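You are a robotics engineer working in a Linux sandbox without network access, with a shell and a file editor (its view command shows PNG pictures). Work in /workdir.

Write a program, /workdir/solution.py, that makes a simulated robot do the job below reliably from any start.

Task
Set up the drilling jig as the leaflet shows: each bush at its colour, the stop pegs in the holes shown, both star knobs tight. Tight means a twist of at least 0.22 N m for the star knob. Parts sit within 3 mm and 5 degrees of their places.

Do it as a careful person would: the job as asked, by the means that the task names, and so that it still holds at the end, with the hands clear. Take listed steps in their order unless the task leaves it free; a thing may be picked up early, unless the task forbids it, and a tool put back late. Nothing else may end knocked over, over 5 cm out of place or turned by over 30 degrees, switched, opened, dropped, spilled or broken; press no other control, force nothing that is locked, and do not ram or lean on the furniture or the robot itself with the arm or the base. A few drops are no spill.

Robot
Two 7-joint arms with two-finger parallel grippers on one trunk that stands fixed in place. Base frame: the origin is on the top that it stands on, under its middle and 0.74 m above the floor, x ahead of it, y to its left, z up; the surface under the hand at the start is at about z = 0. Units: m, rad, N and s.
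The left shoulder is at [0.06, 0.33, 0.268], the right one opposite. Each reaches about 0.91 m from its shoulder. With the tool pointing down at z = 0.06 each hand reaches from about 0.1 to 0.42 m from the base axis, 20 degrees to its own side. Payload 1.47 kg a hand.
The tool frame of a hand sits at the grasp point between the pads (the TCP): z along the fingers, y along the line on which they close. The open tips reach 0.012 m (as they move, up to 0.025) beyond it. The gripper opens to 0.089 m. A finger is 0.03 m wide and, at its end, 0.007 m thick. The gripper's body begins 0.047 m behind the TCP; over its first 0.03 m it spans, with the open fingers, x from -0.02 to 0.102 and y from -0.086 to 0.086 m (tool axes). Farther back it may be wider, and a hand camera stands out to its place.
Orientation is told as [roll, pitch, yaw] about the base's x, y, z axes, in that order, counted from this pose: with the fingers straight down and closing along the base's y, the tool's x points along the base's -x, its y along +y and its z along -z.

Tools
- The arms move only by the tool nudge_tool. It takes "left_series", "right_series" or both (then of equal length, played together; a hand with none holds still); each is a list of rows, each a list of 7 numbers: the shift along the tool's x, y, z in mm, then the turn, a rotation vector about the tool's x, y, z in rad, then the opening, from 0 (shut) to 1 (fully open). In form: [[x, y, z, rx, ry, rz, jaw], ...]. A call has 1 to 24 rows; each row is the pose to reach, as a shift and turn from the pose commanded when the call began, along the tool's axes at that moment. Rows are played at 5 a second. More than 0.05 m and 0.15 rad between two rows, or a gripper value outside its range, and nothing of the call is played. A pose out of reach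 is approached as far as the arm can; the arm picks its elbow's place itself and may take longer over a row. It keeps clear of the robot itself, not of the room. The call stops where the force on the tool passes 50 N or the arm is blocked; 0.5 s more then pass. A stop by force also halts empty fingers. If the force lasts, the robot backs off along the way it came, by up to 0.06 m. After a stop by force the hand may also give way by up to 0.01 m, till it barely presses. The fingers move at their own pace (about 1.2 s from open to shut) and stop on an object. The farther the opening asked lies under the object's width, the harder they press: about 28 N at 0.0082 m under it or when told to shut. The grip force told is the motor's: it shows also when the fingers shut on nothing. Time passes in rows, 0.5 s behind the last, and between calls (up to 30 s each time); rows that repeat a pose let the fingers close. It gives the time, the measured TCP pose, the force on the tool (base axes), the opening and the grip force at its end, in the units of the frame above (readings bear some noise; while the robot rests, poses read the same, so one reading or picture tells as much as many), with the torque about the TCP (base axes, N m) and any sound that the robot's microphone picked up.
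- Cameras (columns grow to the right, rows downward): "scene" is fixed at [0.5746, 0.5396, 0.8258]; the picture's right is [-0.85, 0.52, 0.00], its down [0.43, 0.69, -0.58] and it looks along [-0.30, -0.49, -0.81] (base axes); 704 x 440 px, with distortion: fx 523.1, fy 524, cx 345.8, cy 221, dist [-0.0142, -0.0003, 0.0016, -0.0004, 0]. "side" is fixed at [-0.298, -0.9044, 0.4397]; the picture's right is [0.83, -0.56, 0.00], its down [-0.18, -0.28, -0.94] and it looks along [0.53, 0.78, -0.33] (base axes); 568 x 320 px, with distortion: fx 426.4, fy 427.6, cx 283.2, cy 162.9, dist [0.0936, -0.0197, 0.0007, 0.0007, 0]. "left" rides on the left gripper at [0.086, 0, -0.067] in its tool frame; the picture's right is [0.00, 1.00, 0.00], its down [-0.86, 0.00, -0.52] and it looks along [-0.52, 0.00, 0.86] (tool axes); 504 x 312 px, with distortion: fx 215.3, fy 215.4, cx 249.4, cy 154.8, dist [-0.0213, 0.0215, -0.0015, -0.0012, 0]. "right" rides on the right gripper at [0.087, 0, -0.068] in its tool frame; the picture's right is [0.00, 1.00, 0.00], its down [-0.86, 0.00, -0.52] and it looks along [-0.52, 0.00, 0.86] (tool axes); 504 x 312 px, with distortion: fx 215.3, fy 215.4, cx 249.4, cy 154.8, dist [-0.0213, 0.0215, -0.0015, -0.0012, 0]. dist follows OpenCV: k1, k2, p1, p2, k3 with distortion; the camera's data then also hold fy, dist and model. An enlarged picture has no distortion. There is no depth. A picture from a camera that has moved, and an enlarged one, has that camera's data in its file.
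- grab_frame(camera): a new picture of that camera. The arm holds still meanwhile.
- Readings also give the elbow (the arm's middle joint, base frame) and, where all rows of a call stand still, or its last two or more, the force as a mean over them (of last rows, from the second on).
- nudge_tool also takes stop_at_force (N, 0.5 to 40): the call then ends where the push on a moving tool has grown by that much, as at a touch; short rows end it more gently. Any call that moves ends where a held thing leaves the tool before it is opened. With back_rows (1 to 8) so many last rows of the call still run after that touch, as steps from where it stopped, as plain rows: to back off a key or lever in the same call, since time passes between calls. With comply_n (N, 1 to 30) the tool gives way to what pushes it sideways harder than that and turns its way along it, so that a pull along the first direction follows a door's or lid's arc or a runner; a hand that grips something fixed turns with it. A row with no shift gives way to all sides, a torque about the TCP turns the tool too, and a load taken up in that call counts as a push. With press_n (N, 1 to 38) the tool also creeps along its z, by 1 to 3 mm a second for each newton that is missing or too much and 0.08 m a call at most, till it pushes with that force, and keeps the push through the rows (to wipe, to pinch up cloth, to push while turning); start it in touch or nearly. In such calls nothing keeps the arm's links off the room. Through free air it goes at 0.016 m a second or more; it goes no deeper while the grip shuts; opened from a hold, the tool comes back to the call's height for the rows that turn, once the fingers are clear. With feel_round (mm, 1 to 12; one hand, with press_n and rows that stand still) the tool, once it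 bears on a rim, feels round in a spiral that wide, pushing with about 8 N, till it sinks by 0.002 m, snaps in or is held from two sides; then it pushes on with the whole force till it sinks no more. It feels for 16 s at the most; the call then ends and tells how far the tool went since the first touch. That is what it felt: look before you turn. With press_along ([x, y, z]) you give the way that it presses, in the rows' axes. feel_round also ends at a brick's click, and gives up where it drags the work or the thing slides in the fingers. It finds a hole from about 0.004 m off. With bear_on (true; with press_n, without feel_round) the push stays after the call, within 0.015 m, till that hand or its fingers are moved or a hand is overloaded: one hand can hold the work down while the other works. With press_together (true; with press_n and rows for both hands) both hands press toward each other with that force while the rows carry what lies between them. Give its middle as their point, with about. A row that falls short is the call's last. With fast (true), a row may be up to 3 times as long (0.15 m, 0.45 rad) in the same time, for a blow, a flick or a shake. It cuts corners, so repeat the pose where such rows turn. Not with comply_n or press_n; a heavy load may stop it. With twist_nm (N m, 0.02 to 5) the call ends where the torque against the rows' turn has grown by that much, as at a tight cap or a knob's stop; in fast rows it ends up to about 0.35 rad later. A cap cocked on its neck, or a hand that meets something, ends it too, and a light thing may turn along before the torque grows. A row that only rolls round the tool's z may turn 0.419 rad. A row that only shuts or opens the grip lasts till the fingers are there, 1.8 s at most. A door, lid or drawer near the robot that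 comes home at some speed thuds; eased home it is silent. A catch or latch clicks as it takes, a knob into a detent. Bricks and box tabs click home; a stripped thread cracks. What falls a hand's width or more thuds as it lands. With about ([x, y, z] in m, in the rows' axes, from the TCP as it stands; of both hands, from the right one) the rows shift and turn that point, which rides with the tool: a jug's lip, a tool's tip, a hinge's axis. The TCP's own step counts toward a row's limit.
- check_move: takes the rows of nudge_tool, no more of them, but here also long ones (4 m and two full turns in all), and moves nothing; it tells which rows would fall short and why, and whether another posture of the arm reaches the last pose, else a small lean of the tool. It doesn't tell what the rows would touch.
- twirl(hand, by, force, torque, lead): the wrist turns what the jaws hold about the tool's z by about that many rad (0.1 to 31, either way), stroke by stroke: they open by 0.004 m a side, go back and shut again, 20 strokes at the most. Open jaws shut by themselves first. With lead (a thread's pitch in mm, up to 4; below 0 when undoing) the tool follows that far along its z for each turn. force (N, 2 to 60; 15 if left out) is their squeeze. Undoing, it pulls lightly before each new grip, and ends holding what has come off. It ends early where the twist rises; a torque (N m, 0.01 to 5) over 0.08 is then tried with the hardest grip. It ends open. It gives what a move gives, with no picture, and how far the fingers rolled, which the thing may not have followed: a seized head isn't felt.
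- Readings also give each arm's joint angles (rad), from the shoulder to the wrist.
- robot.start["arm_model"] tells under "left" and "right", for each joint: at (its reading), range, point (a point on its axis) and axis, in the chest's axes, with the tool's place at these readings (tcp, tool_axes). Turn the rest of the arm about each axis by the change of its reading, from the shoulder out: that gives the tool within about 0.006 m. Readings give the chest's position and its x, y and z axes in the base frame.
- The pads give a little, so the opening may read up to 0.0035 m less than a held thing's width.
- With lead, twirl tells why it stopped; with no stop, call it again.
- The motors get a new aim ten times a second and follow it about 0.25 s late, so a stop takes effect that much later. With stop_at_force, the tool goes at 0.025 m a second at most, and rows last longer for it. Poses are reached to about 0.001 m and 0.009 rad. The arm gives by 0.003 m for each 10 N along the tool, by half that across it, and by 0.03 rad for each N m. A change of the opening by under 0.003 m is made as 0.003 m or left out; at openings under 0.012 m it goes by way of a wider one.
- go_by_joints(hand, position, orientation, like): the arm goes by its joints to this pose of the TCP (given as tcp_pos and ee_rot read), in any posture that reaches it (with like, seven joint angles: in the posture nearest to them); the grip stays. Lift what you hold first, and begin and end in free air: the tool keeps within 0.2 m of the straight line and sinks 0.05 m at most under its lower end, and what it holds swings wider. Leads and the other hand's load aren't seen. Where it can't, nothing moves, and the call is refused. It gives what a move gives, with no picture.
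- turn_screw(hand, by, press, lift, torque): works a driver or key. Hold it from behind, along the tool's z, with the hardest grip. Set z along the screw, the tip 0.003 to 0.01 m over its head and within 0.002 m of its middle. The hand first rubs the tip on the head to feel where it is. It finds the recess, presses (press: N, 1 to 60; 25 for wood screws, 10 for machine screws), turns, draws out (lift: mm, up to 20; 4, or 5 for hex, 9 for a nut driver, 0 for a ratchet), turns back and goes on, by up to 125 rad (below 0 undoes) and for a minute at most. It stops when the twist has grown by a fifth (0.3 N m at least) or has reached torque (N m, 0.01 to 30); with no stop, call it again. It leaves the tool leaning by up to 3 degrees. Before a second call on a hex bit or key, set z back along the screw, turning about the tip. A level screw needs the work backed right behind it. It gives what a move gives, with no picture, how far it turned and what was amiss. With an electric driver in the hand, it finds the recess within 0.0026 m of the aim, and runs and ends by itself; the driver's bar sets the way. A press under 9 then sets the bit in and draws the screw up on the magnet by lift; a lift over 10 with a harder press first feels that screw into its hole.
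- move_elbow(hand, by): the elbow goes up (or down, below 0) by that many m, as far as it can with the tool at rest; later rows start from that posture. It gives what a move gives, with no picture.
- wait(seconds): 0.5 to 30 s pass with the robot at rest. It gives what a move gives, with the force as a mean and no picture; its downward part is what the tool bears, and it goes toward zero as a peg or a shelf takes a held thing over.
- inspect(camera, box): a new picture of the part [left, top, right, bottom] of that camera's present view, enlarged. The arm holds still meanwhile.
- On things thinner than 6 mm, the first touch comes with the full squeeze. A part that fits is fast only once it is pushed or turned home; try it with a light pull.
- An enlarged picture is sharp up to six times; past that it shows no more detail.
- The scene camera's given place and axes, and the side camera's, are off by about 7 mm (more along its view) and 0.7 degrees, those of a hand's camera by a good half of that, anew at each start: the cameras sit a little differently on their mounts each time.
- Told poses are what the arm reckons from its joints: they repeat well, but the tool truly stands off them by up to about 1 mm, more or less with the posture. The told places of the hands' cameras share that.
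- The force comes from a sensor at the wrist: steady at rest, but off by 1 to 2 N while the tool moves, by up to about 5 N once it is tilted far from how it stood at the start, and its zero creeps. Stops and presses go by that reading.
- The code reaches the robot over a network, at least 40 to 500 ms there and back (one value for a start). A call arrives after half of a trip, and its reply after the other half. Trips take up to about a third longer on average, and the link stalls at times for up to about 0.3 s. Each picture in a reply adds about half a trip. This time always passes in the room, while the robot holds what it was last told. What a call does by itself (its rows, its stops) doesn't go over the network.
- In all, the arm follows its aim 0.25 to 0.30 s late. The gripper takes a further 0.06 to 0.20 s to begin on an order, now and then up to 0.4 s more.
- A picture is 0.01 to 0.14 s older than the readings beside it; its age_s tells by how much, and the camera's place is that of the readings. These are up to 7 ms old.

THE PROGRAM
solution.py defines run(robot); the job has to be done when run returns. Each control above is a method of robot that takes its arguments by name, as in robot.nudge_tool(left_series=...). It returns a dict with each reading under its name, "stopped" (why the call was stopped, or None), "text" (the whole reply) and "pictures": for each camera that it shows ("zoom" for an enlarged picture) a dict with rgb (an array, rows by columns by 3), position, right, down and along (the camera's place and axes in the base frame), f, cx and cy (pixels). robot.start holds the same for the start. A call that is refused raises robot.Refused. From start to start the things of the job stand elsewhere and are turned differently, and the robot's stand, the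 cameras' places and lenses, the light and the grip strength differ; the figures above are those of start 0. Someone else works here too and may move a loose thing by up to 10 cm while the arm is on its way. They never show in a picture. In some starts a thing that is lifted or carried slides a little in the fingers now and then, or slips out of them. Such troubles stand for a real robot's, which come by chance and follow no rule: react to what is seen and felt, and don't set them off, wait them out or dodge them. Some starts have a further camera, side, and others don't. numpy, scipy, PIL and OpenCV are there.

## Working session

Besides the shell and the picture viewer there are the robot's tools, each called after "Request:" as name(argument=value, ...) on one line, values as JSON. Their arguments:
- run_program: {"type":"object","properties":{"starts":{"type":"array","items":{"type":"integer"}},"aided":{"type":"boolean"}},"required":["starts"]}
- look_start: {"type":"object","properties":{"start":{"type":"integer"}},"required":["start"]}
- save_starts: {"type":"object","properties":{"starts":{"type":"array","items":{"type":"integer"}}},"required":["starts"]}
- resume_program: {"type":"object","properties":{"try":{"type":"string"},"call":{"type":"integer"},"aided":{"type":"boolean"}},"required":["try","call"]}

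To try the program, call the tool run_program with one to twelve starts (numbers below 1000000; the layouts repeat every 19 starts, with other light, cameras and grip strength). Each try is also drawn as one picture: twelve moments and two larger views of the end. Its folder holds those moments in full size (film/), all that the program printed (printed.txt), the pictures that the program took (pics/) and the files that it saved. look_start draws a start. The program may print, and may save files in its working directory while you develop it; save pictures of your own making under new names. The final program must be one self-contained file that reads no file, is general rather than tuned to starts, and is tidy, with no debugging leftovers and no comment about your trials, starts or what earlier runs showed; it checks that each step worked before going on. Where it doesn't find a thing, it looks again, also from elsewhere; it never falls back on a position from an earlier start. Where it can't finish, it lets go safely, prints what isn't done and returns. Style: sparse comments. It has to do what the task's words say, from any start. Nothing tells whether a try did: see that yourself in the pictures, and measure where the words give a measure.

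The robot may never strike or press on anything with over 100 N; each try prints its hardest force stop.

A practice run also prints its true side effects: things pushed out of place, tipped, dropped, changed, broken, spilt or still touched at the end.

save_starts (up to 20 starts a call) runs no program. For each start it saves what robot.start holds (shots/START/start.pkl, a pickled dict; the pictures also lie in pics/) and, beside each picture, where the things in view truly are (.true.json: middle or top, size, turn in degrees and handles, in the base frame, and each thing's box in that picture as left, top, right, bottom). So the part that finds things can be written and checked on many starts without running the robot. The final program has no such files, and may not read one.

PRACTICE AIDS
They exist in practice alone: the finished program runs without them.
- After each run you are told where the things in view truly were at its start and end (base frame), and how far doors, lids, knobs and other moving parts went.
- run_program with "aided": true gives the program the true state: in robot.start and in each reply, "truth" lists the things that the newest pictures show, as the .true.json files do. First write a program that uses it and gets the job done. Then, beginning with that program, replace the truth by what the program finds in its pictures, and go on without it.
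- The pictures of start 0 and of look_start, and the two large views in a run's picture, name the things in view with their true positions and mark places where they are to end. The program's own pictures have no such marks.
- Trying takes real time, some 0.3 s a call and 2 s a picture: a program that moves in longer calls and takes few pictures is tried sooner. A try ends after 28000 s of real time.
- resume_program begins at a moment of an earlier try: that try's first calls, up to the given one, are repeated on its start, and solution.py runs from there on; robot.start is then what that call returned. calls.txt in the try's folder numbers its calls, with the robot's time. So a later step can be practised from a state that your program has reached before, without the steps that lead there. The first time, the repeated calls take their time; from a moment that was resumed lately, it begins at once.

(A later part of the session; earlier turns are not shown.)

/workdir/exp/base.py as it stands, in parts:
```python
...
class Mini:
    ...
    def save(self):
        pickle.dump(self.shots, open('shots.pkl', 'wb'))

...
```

Request:
run_program(starts=[331,332,333,335,337,339,340,341], aided=false)

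```text
start 331: the program ran to its end; ended at 1411 s after 827 calls; force stops 0; side effects: none; picture: runs/039_start331/film.png
truly, at the start (base frame, m): pinned fence middle [0.505, -0.14, 0.019], turned 172.0 degrees; red drill bush middle [0.305, -0.171, 0.01], turned -136.0 degrees; yellow drill bush middle [0.195, 0.034, 0.013], turned 101.0 degrees; green drill bush middle [0.305, -0.26, 0.013], turned 39.0 degrees; blue drill bush middle [0.291, -0.114, 0.013], turned -97.0 degrees; guide bar middle [0.345, 0.387, 0.027], turned -86.0 degrees; riser block middle [0.142, 0.22, 0.015], turned -16.0 degrees; wide washer middle [0.162, 0.442, 0.023], turned -91.0 degrees; brass stop peg middle [0.233, -0.315, 0.016], turned 27.0 degrees; riser block middle [0.211, 0.283, 0.015], turned 67.0 degrees; wide washer middle [0.161, 0.394, 0.023], turned -91.0 degrees; brass stop peg middle [0.432, -0.41, 0.016], turned 145.0 degrees; star knob middle [0.204, -0.115, 0.013], turned -80.0 degrees; star knob middle [0.152, -0.216, 0.013], turned 152.0 degrees; leaflet middle [0.548, 0.163, 0.133], turned -82.0 degrees; bush holder middle [0.379, -0.197, 0.011], turned -89.0 degrees
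truly, at the end (base frame, m): pinned fence middle [0.337, 0.1, 0.024], turned -90.0 degrees; red drill bush middle [0.316, 0.154, 0.062], turned -180.0 degrees; yellow drill bush middle [0.315, 0.118, 0.062], turned 101.0 degrees; green drill bush middle [0.315, 0.082, 0.062], turned 116.0 degrees; blue drill bush middle [0.315, 0.046, 0.062], turned -64.0 degrees; guide bar middle [0.315, 0.1, 0.055], turned -90.0 degrees; riser block middle [0.315, 0.0, 0.033], turned -90.0 degrees; wide washer middle [0.316, 0.0, 0.063], turned 163.0 degrees; brass stop peg middle [0.263, 0.18, 0.02], turned -109.0 degrees; wide washer middle [0.315, 0.201, 0.063], turned -99.0 degrees; brass stop peg middle [0.263, 0.06, 0.02], turned 150.0 degrees; star knob middle [0.315, 0.2, 0.077], turned -14.0 degrees; star knob middle [0.315, 0.0, 0.077], turned 179.0 degrees
Trying again: the fingers missed the star knob.
The jig is set up.

start 332: the program ran to its end; ended at 1537 s after 819 calls; force stops 0; side effects: none; picture: runs/039_start332/film.png
truly, at the start (base frame, m): pinned fence middle [0.35, -0.205, 0.028], turned -90.0 degrees; red drill bush middle [0.298, -0.185, 0.022], turned -90.0 degrees; yellow drill bush middle [0.35, -0.011, 0.013], turned 166.0 degrees; green drill bush middle [0.493, -0.222, 0.013], turned -99.0 degrees; blue drill bush middle [0.476, -0.15, 0.013], turned -48.0 degrees; guide bar middle [0.29, 0.363, 0.027], turned -80.0 degrees; riser block middle [0.109, 0.074, 0.015], turned 4.0 degrees; wide washer middle [0.155, 0.368, 0.023], turned -73.0 degrees; brass stop peg middle [0.159, -0.29, 0.016], turned -94.0 degrees; riser block middle [0.135, 0.247, 0.015], turned -36.0 degrees; wide washer middle [0.169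, 0.322, 0.023], turned -73.0 degrees; brass stop peg middle [0.24, -0.198, 0.016], turned 117.0 degrees; star knob middle [0.219, -0.121, 0.013], turned 94.0 degrees; star knob middle [0.158, -0.244, 0.013], turned 180.0 degrees; leaflet middle [0.486, 0.131, 0.133], turned -89.0 degrees; bush holder middle [0.322, -0.205, 0.011], turned -90.0 degrees
truly, at the end (base frame, m): pinned fence middle [0.287, 0.1, 0.024], turned -90.0 degrees; red drill bush middle [0.265, 0.154, 0.062], turned -30.0 degrees; yellow drill bush middle [0.265, 0.118, 0.062], turned -89.0 degrees; green drill bush middle [0.265, 0.082, 0.062], turned -38.0 degrees; blue drill bush middle [0.265, 0.046, 0.062], turned 132.0 degrees; guide bar middle [0.265, 0.1, 0.055], turned -90.0 degrees; riser block middle [0.265, 0.0, 0.033], turned 90.0 degrees; wide washer middle [0.265, 0.0, 0.063], turned -169.0 degrees; brass stop peg middle [0.213, 0.06, 0.02], turned -6.0 degrees; riser block middle [0.265, 0.2, 0.033], turned -90.0 degrees; wide washer middle [0.265, 0.2, 0.063], turned -96.0 degrees; brass stop peg middle [0.213, 0.18, 0.02], turned -94.0 degrees; star knob middle [0.265, 0.2, 0.077], turned 112.0 degrees; star knob middle [0.265, 0.0, 0.077], turned 101.0 degrees
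The jig is set up.

start 333: the program ran to its end; ended at 1342 s after 792 calls; force stops 0; side effects: none; picture: runs/039_start333/film.png
truly, at the start (base frame, m): pinned fence middle [0.162, -0.193, 0.019], turned 14.0 degrees; red drill bush middle [0.398, -0.135, 0.022], turned -90.0 degrees; yellow drill bush middle [0.398, -0.055, 0.022], turned -90.0 degrees; green drill bush middle [0.59, -0.204, 0.013], turned -125.0 degrees; blue drill bush middle [0.499, -0.102, 0.013], turned 101.0 degrees; guide bar middle [0.38, 0.45, 0.027], turned -92.0 degrees; riser block middle [0.236, 0.227, 0.015], turned 88.0 degrees; wide washer middle [0.179, 0.474, 0.023], turned -92.0 degrees; brass stop peg middle [0.528, -0.29, 0.016], turned -148.0 degrees; riser block middle [0.131, 0.191, 0.015], turned -148.0 degrees; wide washer middle [0.177, 0.426, 0.023], turned -92.0 degrees; brass stop peg middle [0.357, -0.334, 0.016], turned 145.0 degrees; star knob middle [0.173, 0.005, 0.013], turned 107.0 degrees; star knob middle [0.247, -0.042, 0.013], turned -76.0 degrees; bush holder middle [0.422, -0.155, 0.011], turned -90.0 degrees; leaflet middle [0.591, 0.22, 0.133], turned -93.0 degrees
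truly, at the end (base frame, m): pinned fence middle [0.387, 0.15, 0.024], turned -90.0 degrees; red drill bush middle [0.365, 0.204, 0.062], turned -105.0 degrees; yellow drill bush middle [0.365, 0.168, 0.062], turned -120.0 degrees; green drill bush middle [0.365, 0.133, 0.062], turned -64.0 degrees; blue drill bush middle [0.365, 0.097, 0.062], turned 177.0 degrees; guide bar middle [0.365, 0.15, 0.055], turned -90.0 degrees; riser block middle [0.365, 0.25, 0.033], turned 90.0 degrees; brass stop peg middle [0.313, 0.23, 0.02], turned -117.0 degrees; riser block middle [0.365, 0.05, 0.033], turned -180.0 degrees; brass stop peg middle [0.313, 0.11, 0.02], turned -82.0 degrees; star knob middle [0.365, 0.25, 0.077], turned 170.0 degrees; star knob middle [0.365, 0.05, 0.077], turned -65.0 degrees
Trying again: the fingers missed the riser block.
The jig is set up.

start 335: the program ran to its end; ended at 1473 s after 851 calls; force stops 0; side effects: none; picture: runs/039_start335/film.png
truly, at the start (base frame, m): pinned fence middle [0.439, -0.336, 0.028], turned -137.0 degrees; red drill bush middle [0.365, -0.213, 0.022], turned -83.0 degrees; yellow drill bush middle [0.439, -0.018, 0.013], turned 85.0 degrees; green drill bush middle [0.267, -0.135, 0.013], turned -84.0 degrees; blue drill bush middle [0.22, -0.115, 0.013], turned 91.0 degrees; guide bar middle [0.357, 0.365, 0.027], turned -86.0 degrees; riser block middle [0.179, 0.203, 0.015], turned -167.0 degrees; wide washer middle [0.211, 0.357, 0.023], turned -109.0 degrees; brass stop peg middle [0.194, -0.161, 0.016], turned 143.0 degrees; riser block middle [0.157, 0.027, 0.015], turned 126.0 degrees; wide washer middle [0.195, 0.311, 0.023], turned -109.0 degrees; brass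 stop peg middle [0.211, -0.304, 0.016], turned 149.0 degrees; star knob middle [0.079, 0.058, 0.013], turned 39.0 degrees; star knob middle [0.139, -0.232, 0.013], turned 140.0 degrees; leaflet middle [0.576, 0.101, 0.133], turned -88.0 degrees; bush holder middle [0.392, -0.23, 0.011], turned -83.0 degrees
truly, at the end (base frame, m): pinned fence middle [0.337, 0.1, 0.024], turned -90.0 degrees; red drill bush middle [0.316, 0.154, 0.062], turned -23.0 degrees; yellow drill bush middle [0.315, 0.117, 0.062], turned 70.0 degrees; green drill bush middle [0.315, 0.082, 0.062], turned -39.0 degrees; blue drill bush middle [0.315, 0.046, 0.062], turned 106.0 degrees; guide bar middle [0.315, 0.1, 0.055], turned -90.0 degrees; riser block middle [0.315, 0.2, 0.033], turned 1.0 degrees; wide washer middle [0.315, 0.0, 0.063], turned -151.0 degrees; brass stop peg middle [0.263, 0.18, 0.02], turned 71.0 degrees; riser block middle [0.315, 0.0, 0.033], turned 90.0 degrees; wide washer middle [0.315, 0.2, 0.063], turned -125.0 degrees; brass stop peg middle [0.263, 0.06, 0.02], turned -107.0 degrees; star knob middle [0.315, 0.2, 0.077], turned -13.0 degrees; star knob middle [0.315, 0.0, 0.077], turned 120.0 degrees
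Trying again: the star knob is no longer where it was.
The jig is set up.

start 337: the program ran to its end; ended at 1444 s after 829 calls; force stops 0; side effects: none; picture: runs/039_start337/film.png
truly, at the start (base frame, m): pinned fence middle [0.539, -0.254, 0.022], turned -154.0 degrees; red drill bush middle [0.411, -0.214, 0.022], turned -91.0 degrees; yellow drill bush middle [0.288, -0.187, 0.013], turned 173.0 degrees; green drill bush middle [0.41, -0.254, 0.022], turned -91.0 degrees; blue drill bush middle [0.458, -0.035, 0.013], turned -15.0 degrees; guide bar middle [0.407, 0.313, 0.027], turned -73.0 degrees; riser block middle [0.237, 0.09, 0.015], turned -30.0 degrees; wide washer middle [0.16, 0.377, 0.023], turned -55.0 degrees; brass stop peg middle [0.409, -0.294, 0.024], turned -91.0 degrees; riser block middle [0.279, 0.266, 0.015], turned 7.0 degrees; wide washer middle [0.187, 0.337, 0.023], turned -55.0 degrees; brass stop peg middle [0.221, -0.282, 0.016], turned 140.0 degrees; star knob middle [0.183, -0.206, 0.013], turned 98.0 degrees; star knob middle [0.302, -0.294, 0.013], turned 141.0 degrees; bush holder middle [0.435, -0.235, 0.011], turned -91.0 degrees; leaflet middle [0.619, 0.053, 0.133], turned -91.0 degrees
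truly, at the end (base frame, m): pinned fence middle [0.387, 0.05, 0.024], turned -90.0 degrees; red drill bush middle [0.366, 0.104, 0.062], turned -76.0 degrees; yellow drill bush middle [0.366, 0.068, 0.062], turned -142.0 degrees; green drill bush middle [0.366, 0.032, 0.062], turned -61.0 degrees; blue drill bush middle [0.365, -0.004, 0.062], turned 30.0 degrees; guide bar middle [0.365, 0.05, 0.055], turned -90.0 degrees; riser block middle [0.365, 0.15, 0.033], turned -90.0 degrees; wide washer middle [0.366, -0.05, 0.063], turned -159.0 degrees; brass stop peg middle [0.313, 0.01, 0.02], turned -108.0 degrees; riser block middle [0.366, -0.05, 0.033], turned -90.0 degrees; wide washer middle [0.365, 0.15, 0.063], turned -98.0 degrees; brass stop peg middle [0.313, 0.13, 0.02], turned -24.0 degrees; star knob middle [0.365, 0.15, 0.077], turned 85.0 degrees; star knob middle [0.365, -0.05, 0.077], turned 170.0 degrees
Trying again: the fingers missed the star knob.
The jig is set up.

start 339: the program ran to its end; ended at 1426 s after 788 calls; force stops 1, the hardest at 50 N; side effects: none; picture: runs/039_start339/film.png
truly, at the start (base frame, m): pinned fence middle [0.155, -0.159, 0.019], turned 28.0 degrees; red drill bush middle [0.409, -0.044, 0.022], turned -88.0 degrees; yellow drill bush middle [0.361, 0.027, 0.01], turned 83.0 degrees; green drill bush middle [0.41, -0.084, 0.022], turned -89.0 degrees; blue drill bush middle [0.478, 0.181, 0.013], turned -115.0 degrees; guide bar middle [0.377, 0.502, 0.027], turned -91.0 degrees; riser block middle [0.195, 0.301, 0.015], turned -45.0 degrees; wide washer middle [0.259, 0.511, 0.023], turned -79.0 degrees; brass stop peg middle [0.411, -0.124, 0.024], turned -89.0 degrees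; riser block middle [0.213, 0.395, 0.015], turned -145.0 degrees; wide washer middle [0.269, 0.464, 0.023], turned -79.0 degrees; brass stop peg middle [0.345, -0.052, 0.016], turned 102.0 degrees; star knob middle [0.221, 0.176, 0.013], turned 138.0 degrees; star knob middle [0.151, -0.037, 0.013], turned -125.0 degrees; bar rest middle [0.377, 0.502, 0.01], turned -91.0 degrees; leaflet middle [0.616, 0.189, 0.133], turned -93.0 degrees
truly, at the end (base frame, m): pinned fence middle [0.387, 0.25, 0.024], turned -90.0 degrees; red drill bush middle [0.365, 0.304, 0.062], turned -104.0 degrees; yellow drill bush middle [0.365, 0.268, 0.062], turned -104.0 degrees; green drill bush middle [0.365, 0.232, 0.062], turned -104.0 degrees; blue drill bush middle [0.365, 0.196, 0.062], turned -129.0 degrees; guide bar middle [0.365, 0.25, 0.055], turned -90.0 degrees; riser block middle [0.365, 0.149, 0.033], turned -90.0 degrees; wide washer middle [0.365, 0.15, 0.063], turned -159.0 degrees; brass stop peg middle [0.313, 0.21, 0.02], turned -75.0 degrees; riser block middle [0.365, 0.35, 0.033], turned -90.0 degrees; wide washer middle [0.365, 0.35, 0.063], turned -81.0 degrees; brass stop peg middle [0.313, 0.33, 0.02], turned -180.0 degrees; star knob middle [0.365, 0.35, 0.077], turned 158.0 degrees; star knob middle [0.365, 0.15, 0.077], turned -132.0 degrees
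The jig is set up.

start 340: the program ran to its end; ended at 1354 s after 781 calls; force stops 0; side effects: none; picture: runs/039_start340/film.png
truly, at the start (base frame, m): pinned fence middle [0.484, -0.055, 0.009], turned 96.0 degrees; red drill bush middle [0.352, -0.15, 0.013], turned -176.0 degrees; yellow drill bush middle [0.242, 0.019, 0.013], turned 31.0 degrees; green drill bush middle [0.398, -0.175, 0.022], turned -90.0 degrees; blue drill bush middle [0.317, -0.01, 0.013], turned -159.0 degrees; guide bar middle [0.417, 0.405, 0.027], turned -64.0 degrees; riser block middle [0.462, 0.171, 0.015], turned 176.0 degrees; wide washer middle [0.194, 0.532, 0.023], turned -59.0 degrees; brass stop peg middle [0.246, -0.244, 0.016], turned -39.0 degrees; riser block middle [0.146, 0.16, 0.015], turned 131.0 degrees; brass stop peg middle [0.335, -0.249, 0.016], turned 129.0 degrees; star knob middle [0.145, 0.067, 0.013], turned 106.0 degrees; star knob middle [0.174, -0.161, 0.013], turned -15.0 degrees; bar rest middle [0.417, 0.405, 0.01], turned -64.0 degrees; bush holder middle [0.422, -0.155, 0.011], turned -90.0 degrees; leaflet middle [0.609, 0.101, 0.133], turned -91.0 degrees
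truly, at the end (base frame, m): pinned fence middle [0.387, 0.15, 0.024], turned -90.0 degrees; red drill bush middle [0.365, 0.204, 0.062], turned 107.0 degrees; yellow drill bush middle [0.365, 0.168, 0.062], turned 15.0 degrees; green drill bush middle [0.365, 0.133, 0.062], turned -45.0 degrees; blue drill bush middle [0.365, 0.096, 0.062], turned -146.0 degrees; guide bar middle [0.365, 0.15, 0.055], turned -90.0 degrees; riser block middle [0.366, 0.25, 0.033], turned -180.0 degrees; wide washer middle [0.365, 0.05, 0.063], turned -156.0 degrees; brass stop peg middle [0.313, 0.23, 0.02], turned 69.0 degrees; riser block middle [0.366, 0.05, 0.033], turned -90.0 degrees; wide washer middle [0.365, 0.25, 0.063], turned -118.0 degrees; brass stop peg middle [0.313, 0.11, 0.02], turned -159.0 degrees; star knob middle [0.365, 0.25, 0.077], turned 174.0 degrees; star knob middle [0.365, 0.05, 0.077], turned -1.0 degrees
The jig is set up.

start 341: the program ran to its end; ended at 1481 s after 879 calls; force stops 0; side effects: none; picture: runs/039_start341/film.png
truly, at the start (base frame, m): pinned fence middle [0.526, -0.328, 0.019], turned 133.0 degrees; red drill bush middle [0.325, -0.287, 0.022], turned -95.0 degrees; yellow drill bush middle [0.416, -0.125, 0.013], turned 169.0 degrees; green drill bush middle [0.322, -0.327, 0.022], turned -95.0 degrees; blue drill bush middle [0.454, -0.21, 0.013], turned -24.0 degrees; guide bar middle [0.389, 0.299, 0.027], turned -97.0 degrees; riser block middle [0.074, 0.206, 0.015], turned -10.0 degrees; wide washer middle [0.288, 0.263, 0.023], turned -100.0 degrees; brass stop peg middle [0.319, -0.367, 0.024], turned -95.0 degrees; riser block middle [0.152, 0.025, 0.015], turned -58.0 degrees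; wide washer middle [0.28, 0.216, 0.023], turned -100.0 degrees; brass stop peg middle [0.315, -0.407, 0.024], turned -95.0 degrees; star knob middle [0.153, -0.062, 0.013], turned 149.0 degrees; star knob middle [0.193, -0.235, 0.013], turned -63.0 degrees; bush holder middle [0.348, -0.309, 0.011], turned -95.0 degrees; leaflet middle [0.569, 0.0, 0.133], turned -90.0 degrees
truly, at the end (base frame, m): pinned fence middle [0.337, 0.0, 0.024], turned -90.0 degrees; red drill bush middle [0.315, 0.054, 0.062], turned -64.0 degrees; yellow drill bush middle [0.315, 0.018, 0.062], turned -160.0 degrees; green drill bush middle [0.315, -0.018, 0.062], turned -63.0 degrees; blue drill bush middle [0.315, -0.054, 0.062], turned -51.0 degrees; guide bar middle [0.315, 0.0, 0.055], turned -90.0 degrees; riser block middle [0.316, -0.1, 0.033], turned 90.0 degrees; wide washer middle [0.315, -0.1, 0.063], turned -129.0 degrees; brass stop peg middle [0.263, 0.08, 0.02], turned -7.0 degrees; riser block middle [0.316, 0.1, 0.033], turned -90.0 degrees; wide washer middle [0.315, 0.1, 0.063], turned -114.0 degrees; brass stop peg middle [0.263, -0.04, 0.02], turned -89.0 degrees; star knob middle [0.315, 0.1, 0.077], turned -179.0 degrees; star knob middle [0.315, -0.1, 0.077], turned -100.0 degrees
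The jig is set up.
```

```bash
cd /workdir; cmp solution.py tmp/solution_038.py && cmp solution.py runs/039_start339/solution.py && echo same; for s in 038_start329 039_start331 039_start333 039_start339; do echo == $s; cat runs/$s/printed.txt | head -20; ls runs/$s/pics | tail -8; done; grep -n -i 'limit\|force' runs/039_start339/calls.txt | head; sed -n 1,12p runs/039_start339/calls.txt
```

```text
same
== 038_start329
Trying again: the fingers missed the riser block.
The jig is set up.
825_zoom.json
825_zoom.png
826_zoom.json
826_zoom.png
838_zoom.json
838_zoom.png
862_zoom.json
862_zoom.png
== 039_start331
Trying again: the fingers missed the star knob.
The jig is set up.
846_zoom.json
846_zoom.png
847_zoom.json
847_zoom.png
859_zoom.json
859_zoom.png
881_zoom.json
881_zoom.png
== 039_start333
Trying again: the fingers missed the riser block.
The jig is set up.
809_zoom.json
809_zoom.png
810_zoom.json
810_zoom.png
822_zoom.json
822_zoom.png
846_zoom.json
846_zoom.png
== 039_start339
The jig is set up.
809_zoom.json
809_zoom.png
810_zoom.json
810_zoom.png
825_zoom.json
825_zoom.png
845_zoom.json
845_zoom.png
1 0.8 s nudge_tool
2 1.8 s nudge_tool
3 2.0 s check_move
4 3.1 s nudge_tool
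5 6.9 s go_by_joints
6 10.3 s go_by_joints
7 12.5 s go_by_joints
8 12.7 s grab_frame
9 15.3 s go_by_joints
10 18.8 s go_by_joints
11 19.0 s grab_frame
12 22.9 s go_by_joints
```

View /workdir/runs/039_start333/film.png

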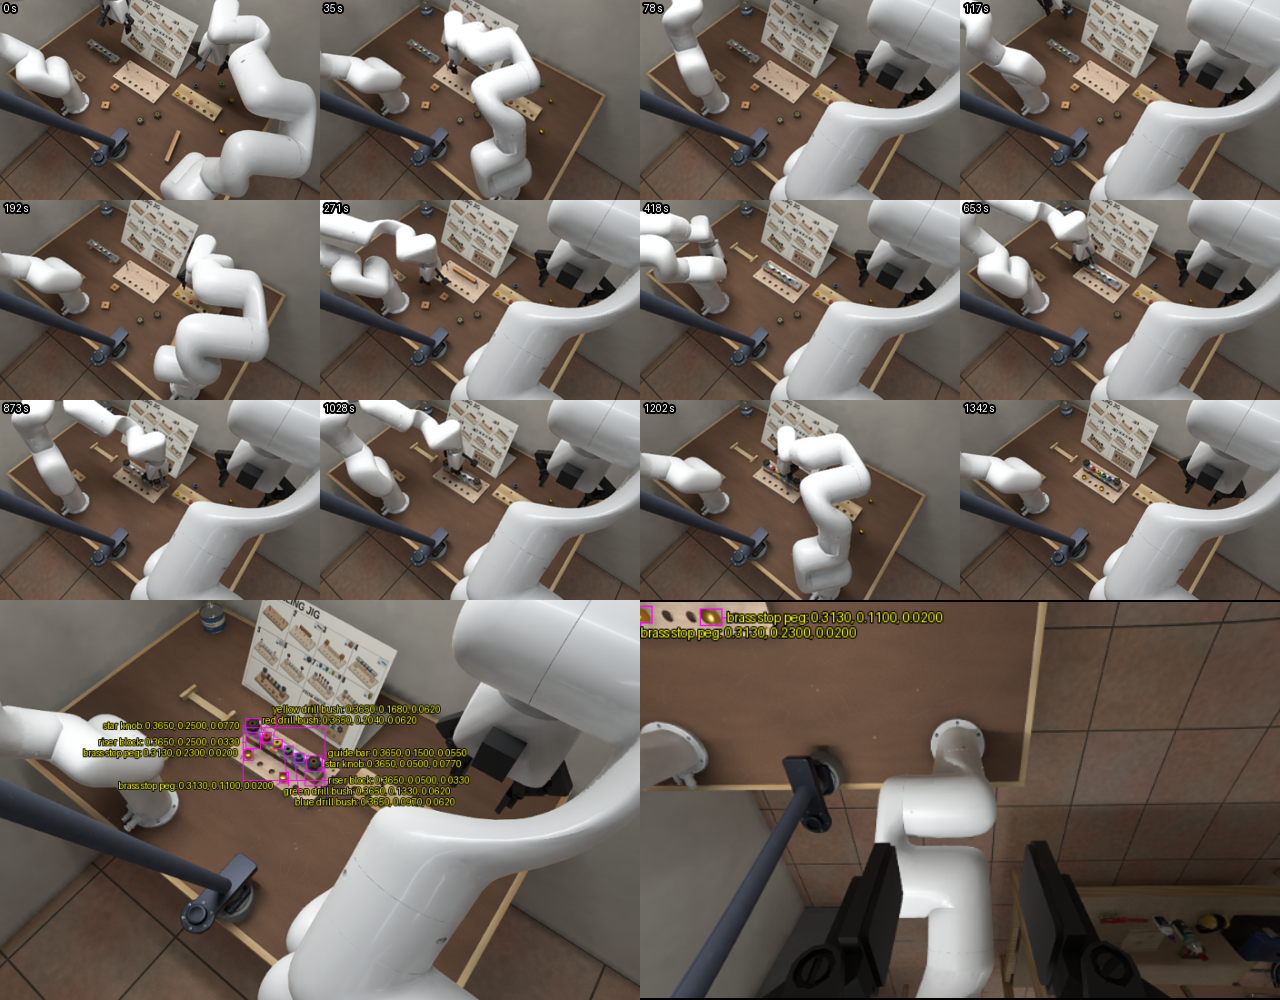

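View /workdir/runs/039_start331/film.png

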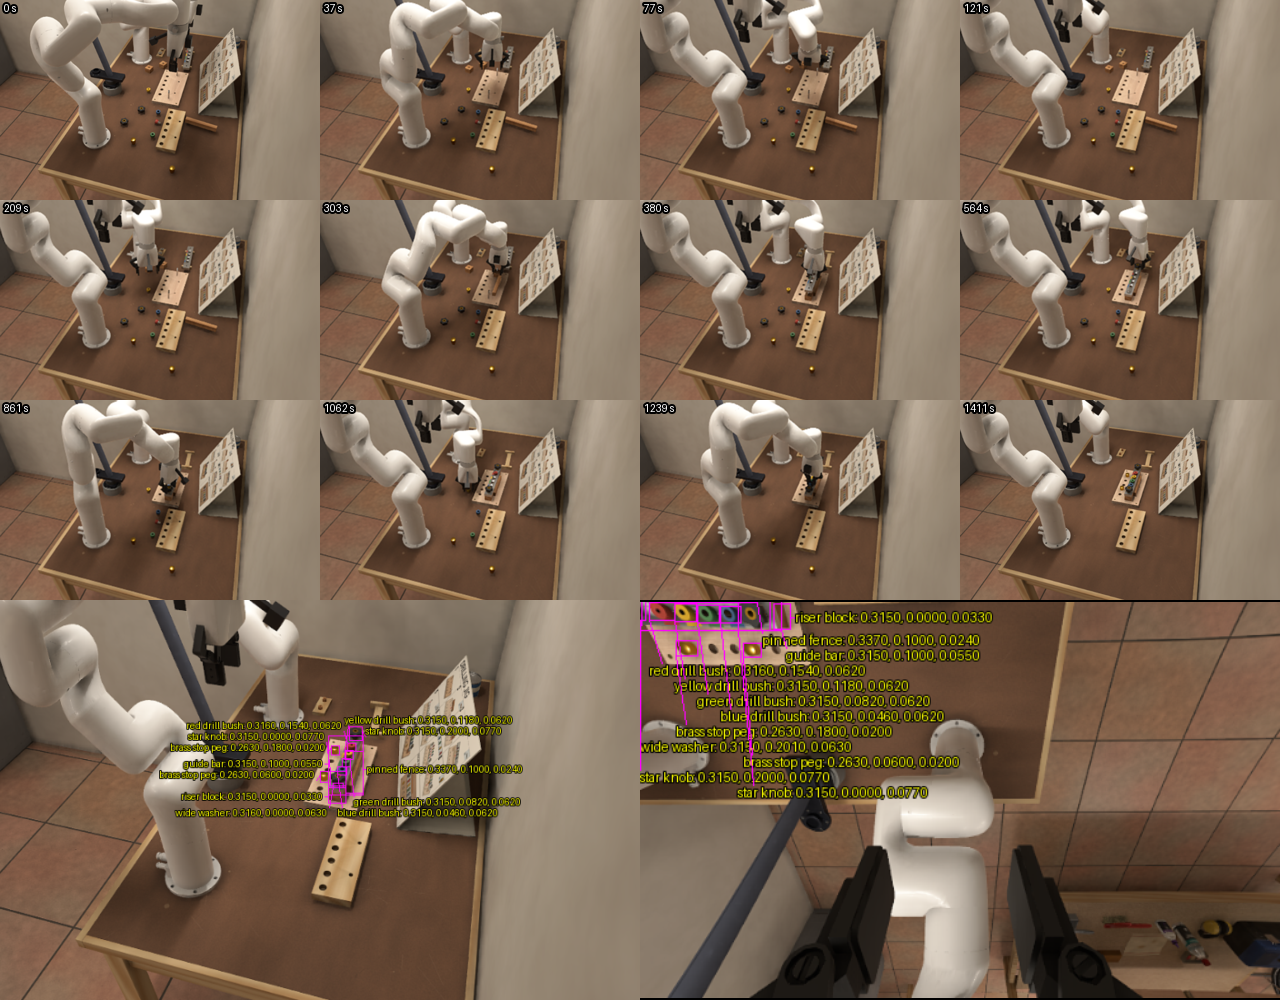

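```bash
cd /workdir && for s in 038_start329 039_start331 039_start333; do echo == $s; grep -n 'twirl' runs/$s/calls.txt | awk '{print $1,$2}' | tr '\n' ' '; echo; grep 'inspect\|grab_frame' runs/$s/calls.txt | awk '$1>150 && $1<470 {printf "%s ", $1}'; echo; ls runs/$s/pics | grep png | tr '\n' ' ' | cut -c1-1800; echo; done; cat runs/039_start333/pics/846_zoom.json
```

```text
== 038_start329
364:364 681.7 367:367 731.0 370:370 780.8 373:373 801.9 376:376 817.0 414:414 917.2 417:417 967.1 420:420 1017.9 423:423 1040.1 426:426 1055.9 
153 156 164 165 179 186 199 201 208 211 219 220 243 245 247 251 254 260 261 274 278 281 287 288 302 306 309 315 316 333 338 341 349 350 381 387 390 398 399 431 437 440 449 450 
000_left.png 000_right.png 000_scene.png 000_side.png 008_right.png 012_left.png 016_right.png 018_zoom.png 021_zoom.png 024_zoom.png 026_zoom.png 029_zoom.png 031_zoom.png 034_zoom.png 036_zoom.png 040_left.png 043_zoom.png 045_zoom.png 048_zoom.png 050_zoom.png 053_zoom.png 055_zoom.png 058_zoom.png 061_zoom.png 064_left.png 066_zoom.png 069_left.png 071_left.png 073_left.png 076_left.png 079_right.png 082_right.png 084_right.png 087_right.png 090_zoom.png 094_zoom.png 096_zoom.png 100_zoom.png 104_zoom.png 108_zoom.png 110_zoom.png 114_zoom.png 116_zoom.png 119_zoom.png 122_zoom.png 126_zoom.png 129_zoom.png 132_zoom.png 135_zoom.png 146_zoom.png 150_right.png 159_right.png 160_zoom.png 176_zoom.png 185_zoom.png 188_zoom.png 196_zoom.png 197_zoom.png 213_zoom.png 220_zoom.png 234_left.png 236_zoom.png 244_zoom.png 247_zoom.png 255_zoom.png 256_zoom.png 281_zoom.png 283_zoom.png 285_zoom.png 290_left.png 293_left.png 299_left.png 300_zoom.png 314_left.png 318_zoom.png 322_zoom.png 328_zoom.png 329_zoom.png 344_zoom.png 348_zoom.png 351_zoom.png 357_zoom.png 359_zoom.png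 376_zoom.png 382_zoom.png 385_zoom.png 393_zoom.png 394_zoom.png 430_zoom.png 436_zoom.png 439_zoom.png 447_zoom.png 448_zoom.png 484_zoom.png 490_zoom.png 494_zoom.png 503_zoom.png 504_zoom.png 525_zoom.png 550_zoom.png 554_zoom.png 557_zoom.png 566_zoom.png 567_zoom.png 592_zoom.png 617_zoom.png 622_zoom.png 625_zoom.png 635_zoom.png 636_zoom.png 662_zoom.png 688_zoom.png 693_zoom.png 696_zoom.png 705_zoom.png 706_zoom.png 732_zoom.png 759_zoom.png 763_zoom.png 766_zoom.png 775_zoom.png 776_zoom.png 788_zoom.png 808_zoom.png 813_zoom.png 816_zoom.png 825_zoom.png 826_zoom.png 838_zoom.png 862_zoom.png 

== 039_start331
343:343 563.8 346:346 612.5 349:349 661.8 352:352 682.5 355:355 697.1 413:413 811.9 416:416 860.5 419:419 909.8 422:422 931.5 425:425 946.1 
151 159 160 175 183 186 195 196 209 213 216 222 223 238 243 246 255 256 275 279 282 291 292 311 316 319 327 328 360 366 379 381 386 389 397 398 430 437 440 449 462 465 
000_left.png 000_right.png 000_scene.png 000_side.png 009_right.png 013_left.png 017_right.png 019_zoom.png 022_zoom.png 025_zoom.png 027_zoom.png 029_zoom.png 032_zoom.png 034_zoom.png 036_zoom.png 040_left.png 043_zoom.png 045_zoom.png 048_zoom.png 050_zoom.png 053_zoom.png 055_zoom.png 057_zoom.png 060_zoom.png 063_left.png 065_zoom.png 068_left.png 070_left.png 072_left.png 075_left.png 078_right.png 081_right.png 083_right.png 085_right.png 088_zoom.png 092_zoom.png 094_zoom.png 098_zoom.png 101_zoom.png 105_zoom.png 109_zoom.png 111_zoom.png 115_zoom.png 118_zoom.png 122_zoom.png 124_zoom.png 128_zoom.png 131_zoom.png 133_zoom.png 136_zoom.png 138_zoom.png 142_zoom.png 147_right.png 156_right.png 157_zoom.png 170_zoom.png 176_zoom.png 179_zoom.png 188_zoom.png 189_zoom.png 205_zoom.png 214_zoom.png 217_zoom.png 226_zoom.png 227_zoom.png 241_zoom.png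 246_left.png 249_left.png 255_left.png 256_zoom.png 272_left.png 278_zoom.png 281_zoom.png 290_zoom.png 291_zoom.png 311_zoom.png 316_zoom.png 319_zoom.png 328_zoom.png 329_zoom.png 349_zoom.png 354_zoom.png 357_zoom.png 366_zoom.png 367_zoom.png 403_zoom.png 409_zoom.png 422_right.png 424_zoom.png 430_zoom.png 433_zoom.png 441_zoom.png 442_zoom.png 477_zoom.png 487_zoom.png 490_zoom.png 499_zoom.png 512_zoom.png 515_zoom.png 525_zoom.png 526_zoom.png 542_zoom.png 566_zoom.png 570_zoom.png 574_zoom.png 583_zoom.png 584_zoom.png 609_zoom.png 635_zoom.png 640_zoom.png 643_zoom.png 652_zoom.png 653_zoom.png 680_zoom.png 707_zoom.png 712_zoom.png 715_zoom.png 724_zoom.png 725_zoom.png 753_zoom.png 779_zoom.png 785_zoom.png 788_zoom.png 798_zoom.png 799_zoom.png 810_zoom.png 829_zoom.png 834_zoom.png 837_zoom.png 846_zoom.png 847_zoom.png 859_zoom.png 881_zoom.png 

== 039_start333
348:348 553.8 351:351 602.7 354:354 652.7 357:357 673.3 360:360 687.8 397:397 774.9 400:400 824.0 403:403 873.2 406:406 895.9 409:409 913.2 
158 160 165 168 176 177 190 197 200 208 209 223 225 227 231 234 243 244 257 261 264 273 274 288 292 295 301 302 316 321 324 332 333 365 370 373 381 382 414 418 421 427 428 453 
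000_left.png 000_right.png 000_scene.png 000_side.png 008_right.png 012_left.png 016_right.png 018_zoom.png 021_zoom.png 024_zoom.png 026_zoom.png 028_zoom.png 031_zoom.png 033_zoom.png 035_zoom.png 039_left.png 042_zoom.png 044_zoom.png 046_zoom.png 049_zoom.png 051_zoom.png 054_zoom.png 056_zoom.png 058_zoom.png 061_left.png 063_zoom.png 066_left.png 068_left.png 070_left.png 073_left.png 076_right.png 079_right.png 081_right.png 084_right.png 087_zoom.png 091_zoom.png 093_zoom.png 097_zoom.png 101_zoom.png 105_zoom.png 107_zoom.png 111_zoom.png 115_zoom.png 118_zoom.png 122_zoom.png 124_zoom.png 126_zoom.png 129_zoom.png 131_zoom.png 138_zoom.png 141_zoom.png 151_zoom.png 152_zoom.png 168_zoom.png 174_zoom.png 188_left.png 190_zoom.png 195_zoom.png 199_zoom.png 207_zoom.png 208_zoom.png 222_zoom.png 230_zoom.png 233_zoom.png 241_zoom.png 242_zoom.png 257_zoom.png 260_zoom.png 262_zoom.png 266_left.png 270_left.png 279_left.png 280_zoom.png 294_left.png 298_zoom.png 301_zoom.png 311_zoom.png 312_zoom.png 326_zoom.png 331_zoom.png 334_zoom.png 340_zoom.png 341_zoom.png 356_zoom.png 361_zoom.png 364_zoom.png 372_zoom.png 373_zoom.png 410_zoom.png 415_zoom.png 418_zoom.png 426_zoom.png 427_zoom.png 463_zoom.png 468_zoom.png 471_zoom.png 477_zoom.png 478_zoom.png 503_zoom.png 529_zoom.png 533_zoom.png 536_zoom.png 545_zoom.png 546_zoom.png 571_zoom.png 595_zoom.png 600_zoom.png 603_zoom.png 613_zoom.png 614_zoom.png 640_zoom.png 669_zoom.png 676_zoom.png 679_zoom.png 688_zoom.png 689_zoom.png 707_zoom.png 736_zoom.png 740_zoom.png 743_zoom.png 752_zoom.png 753_zoom.png 767_zoom.png 793_zoom.png 797_zoom.png 800_zoom.png 809_zoom.png 810_zoom.png 822_zoom.png 846_zoom.png 

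{"position": [0.2516, 0.1712, 0.1982], "right": [0.7076, 0.7066, 0.0037], "down": [0.6039, -0.6074, 0.516], "along": [0.3669, -0.3629, -0.8566], "f": 410.5, "cx": 248.2, "cy": 177.3, "age_s": 0.134}
```

```bash
cd /workdir && cat > /tmp/hid.py <<'E'
from PIL import Image, ImageDraw
rows = [('038_start329', [344, 376, 393, 447, 862]), ('039_start331', [205, 241, 311, 349, 881]), ('039_start333', [168, 326, 356, 372, 846])]
W, H = 380, 300
im = Image.new('RGB', (W*5, H*3))
d = ImageDraw.Draw(im)
for r, (run, ns) in enumerate(rows):
    for c, n in enumerate(ns):
        p = Image.open(f'runs/{run}/pics/{n:03d}_zoom.png').convert('RGB'); p.thumbnail((W, H))
        im.paste(p, (c*W, r*H)); d.text((c*W+4, r*H+4), f'{run[-3:]} #{n}', fill=(255, 255, 0))
im.save('tmp/hidden.png')
E
python3 /tmp/hid.py
```

```text
(no output)
```

View /workdir/tmp/hidden.png

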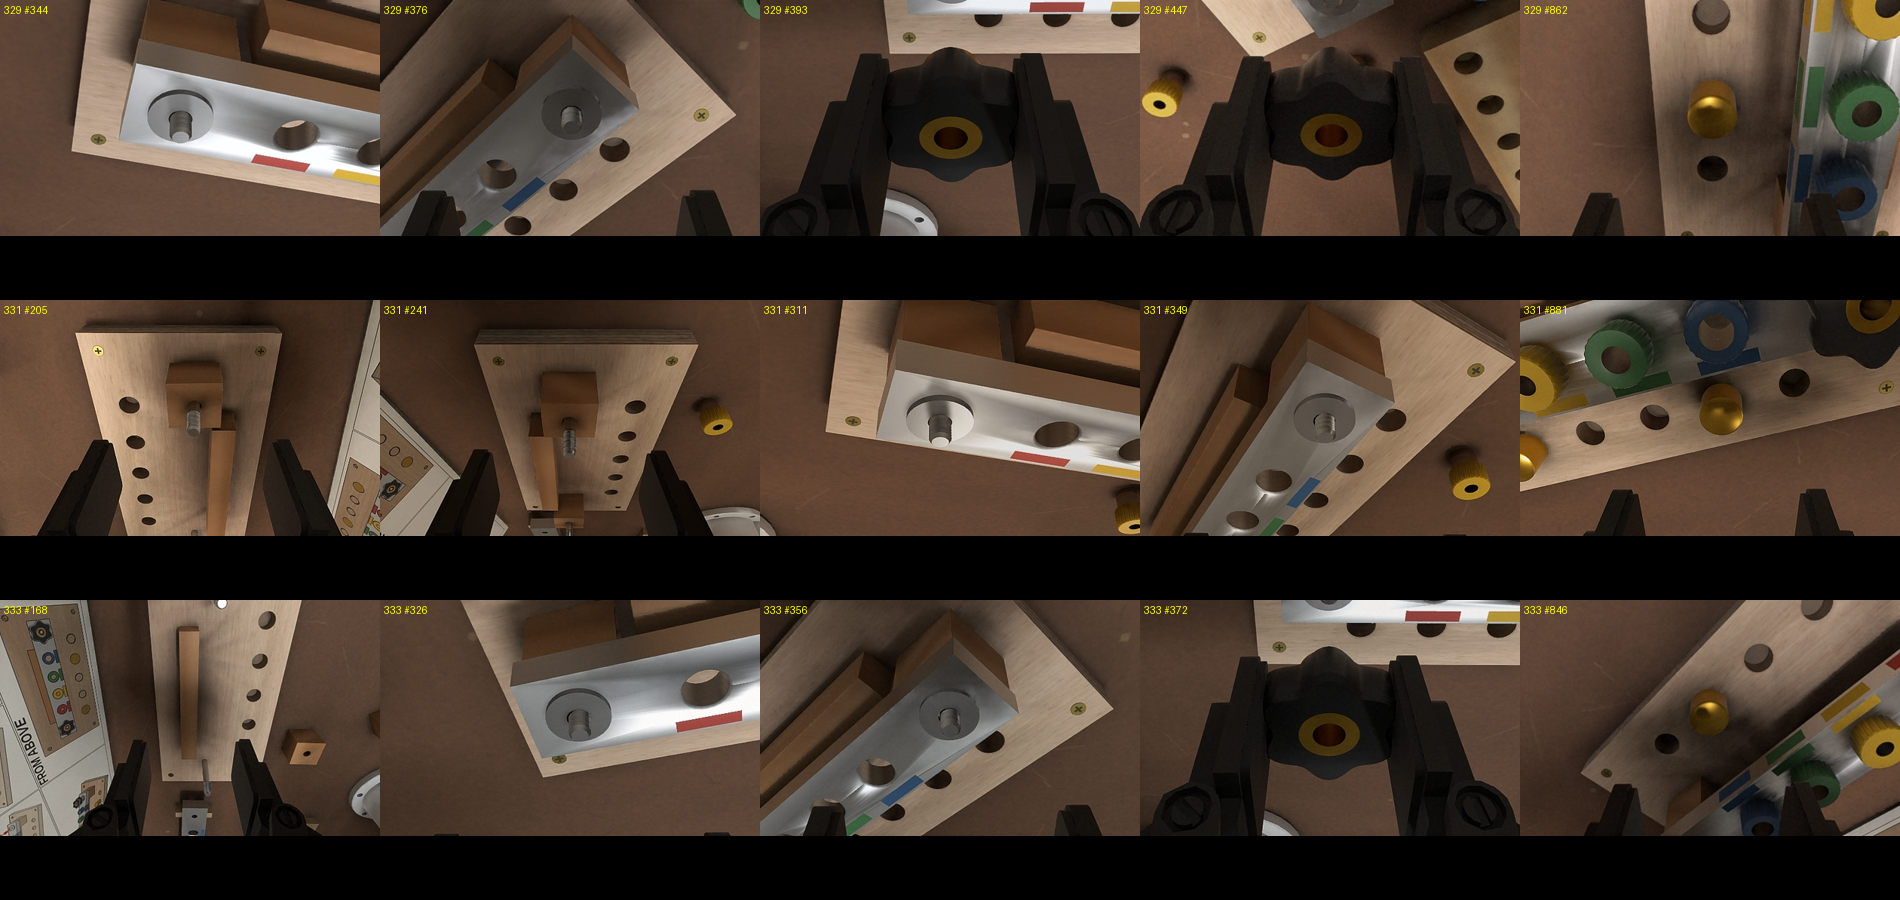

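```bash
cd /workdir && grep -n -i 'twirl' solution.py; echo; awk '/def screw_down/,/^    def [a-z_]+\(.*:$/' solution.py | head -5; n=$(grep -n 'twirl' solution.py | head -1 | cut -d: -f1); sed -n "$((n-22)),$((n+45))p" solution.py; echo ----; grep -n 'open(\|truth\|pickle\|\.save\|imwrite\|log(\|^import\|^from\|print(\|sleep' solution.py; echo ---- comments; grep -n '#' solution.py | cut -c1-170
```

```text
2065:                reply = arm.call('twirl', hand=arm.side, by=5 * STROKE, force=20, torque=TIGHT, lead=PITCH)

    def screw_down(self, arm, goal):

    def start_thread(self, arm, at, zero):
        """Sets the knob on the stud's end, turns it a little and tries with a light pull whether the thread has taken."""
        for feeler in FEELERS:
            if arm.follow([at @ feeler], stop_at_force=6) or arm.is_empty:
                break
            self.push(arm, at[2, 3] - 3 * MM, 4, zero)
            arm.follow([arm.aim @ arm.grasp @ flat_pose(0, 0, 0, -a) @ inv(arm.grasp) for a in np.linspace(0.1, 0.8, 8)],
                       twist_nm=TIGHT)
            self.relax(arm)
            if arm.follow([backed(arm.aim, 0.006)], step=MM, stop_at_force=4) and not arm.is_empty:
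                return self.relax(arm)
        raise Trouble('the knob did not take the thread')

    def screw_down(self, arm, goal):
        """Turns the knob down its stud until two tries in a row meet the full twist, and lets go."""
        knob, stops = arm.held, 0
        try:
            for _ in range(8):
                arm.set_gap(0.05)
                back = np.clip(arm.chain.spin * arm.q[6] + STROKE / 2, -3, 3)
                arm.follow([pose([*goal[:2, 3], arm.aim[2, 3]], tool_down(yaw_of(arm.aim) + np.pi + back))])
                reply = arm.call('twirl', hand=arm.side, by=5 * STROKE, force=20, torque=TIGHT, lead=PITCH)
                arm.aim = arm.T
                stops = (stops if reply['fingers rolled'] < 0.5 else 0) + 1 if 'torque asked' in reply['text'] else 0
                if stops == 2:
                    knob.tight = True
                    return
                if (arm.T @ arm.grasp)[2, 3] < goal[2, 3] - 4 * MM:
                    break
            raise Trouble('the knob did not become tight')
        finally:
            arm.width = 0.04
            self.let_go(arm, pose(goal[:3, 3], turn(Z * yaw_of(arm.T @ arm.grasp))))

    def tighten(self, knob, goal):
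        """Takes hold of a knob that sits on its stud, and screws it down."""
        grip = GRIPS['knob'][0]
        ways = [(cost, arm, T, gap) for arm in self.room.arms for cost, T, gap in self.planner.picks(arm, knob, grip)]
        for _, arm, T, gap in sorted(ways, key=lambda way: way[0])[:6]:
            if self.room.travel(arm, backed(T @ grip.T, 0.06)) and arm.reaches([T @ grip.T]):
                arm.set_gap(gap)
                knob.T = T
                self.close_on(arm, knob, T @ grip.T, grip.width, gap)
                return self.screw_down(arm, goal)
        raise Trouble('the knob cannot be reached on its stud')

    def press_home(self, thing, goal):
        """Pushes on a part's top with the fingertips. Returns the arm, and how high over its seat the part ends."""
        gap, ways = 0.011 * (thing.kind in ('riser', 'washer')), []
        for lean, arm in itertools.product((0.0, -0.15, 0.15), self.room.arms):
            R = tool_down(0, lean)
            tool = pose(Z * thing.shape.hull[:, 2].max() - R @ [np.sign(lean) * -0.016, 0, tip_reach(gap)], R)
            stands = self.planner.stands(arm, variants(thing.kind, shifted(goal, Z * 2 * MM)), tool, (gap,), thing)
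            ways += [(cost + 8 * abs(lean) + sum(between(arm.T, T @ tool)), arm, shifted(T, -Z * 2 * MM) @ tool)
                     for cost, T, _ in itertools.islice(stands, 12 if not lean else 2)]
        for _, arm, at in sorted(ways, key=lambda way: way[0])[:5]:
            high = max(thing.T[2, 3] - goal[2, 3], 0)
            if self.room.travel(arm, shifted(at, Z * (high + 0.04))) and arm.reaches([at]):
                arm.set_gap(gap)
                zero = arm.force
                arm.follow([shifted(at, Z * (high + 0.003))], step=0.006, stop_at_force=3)
                above = self.push(arm, at[2, 3] - 0.003, 36 if thing.kind in PUSH_FITS else 15, zero, 2 * MM) - at[2, 3]
                self.relax(arm)
                arm.follow([shifted(arm.aim, Z * hover_for(thing))], step=0.02)
                arm.set_gap(0.05)
                return arm, above
        raise Trouble(f'the {thing.name} cannot be pressed home')
----
2:import functools
3:import itertools
5:import cv2
6:import numpy as np
7:from scipy import ndimage
8:from scipy.optimize import least_squares
9:from scipy.spatial.transform import Rotation
960:# Relative to the bench top: log(R/G), log(B/G), the darkest and the brightest log level; then spread and most glare.
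973:    logs = np.log(smooth_of(view) + 8)
2313:                print(f'Trying again: {trouble}.')
2344:            print(f'Stopped: {trouble}.')
2345:    print('Not done: ' + ', '.join(job.left_to_do) if job.left_to_do else 'The jig is set up.')
---- comments
16:# ---------------------------------------------------------------- geometry
131:# ---------------------------------------------------------------- solids and shapes
260:# ---------------------------------------------------------------- the parts, in mm; z is up as assembled
276:# The leaflet's frame lies at the middle of its lower edge; in SHEET, x runs up the sheet and y to its left.
352:# Points in the fence's pins, with a row of points to either side of them.
378:# A part that has fallen may also lean on something.
402:# ---------------------------------------------------------------- the robot's hand
442:# ---------------------------------------------------------------- kinematics
499:# ---------------------------------------------------------------- moving and looking
688:# ---------------------------------------------------------------- the room, and ways through it
693:# The plate is screwed to the bench, so these are told in its frame: the walls, the corner with the tin, the top.
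803:                # A hand that points sideways finds its way more easily from the rest pose.
858:# ---------------------------------------------------------------- fitting shapes to edges
958:# ---------------------------------------------------------------- finding shapes by paint and edges
960:# Relative to the bench top: log(R/G), log(B/G), the darkest and the brightest log level; then spread and most glare.
1131:# ---------------------------------------------------------------- looking round
1368:            # In the hand's shadow the paint may not show.
1466:# ---------------------------------------------------------------- grips
1468:# Per kind, in mm: width between the pads, height of the grip on the part, and its depths from the tips, best first.
1472:# In mm above its seat: where a part first meets what it goes into or onto, and where the fingers may let go of it.
1722:# ---------------------------------------------------------------- taking and carrying
1941:# ---------------------------------------------------------------- putting parts in their seats
2169:# ---------------------------------------------------------------- the job
```

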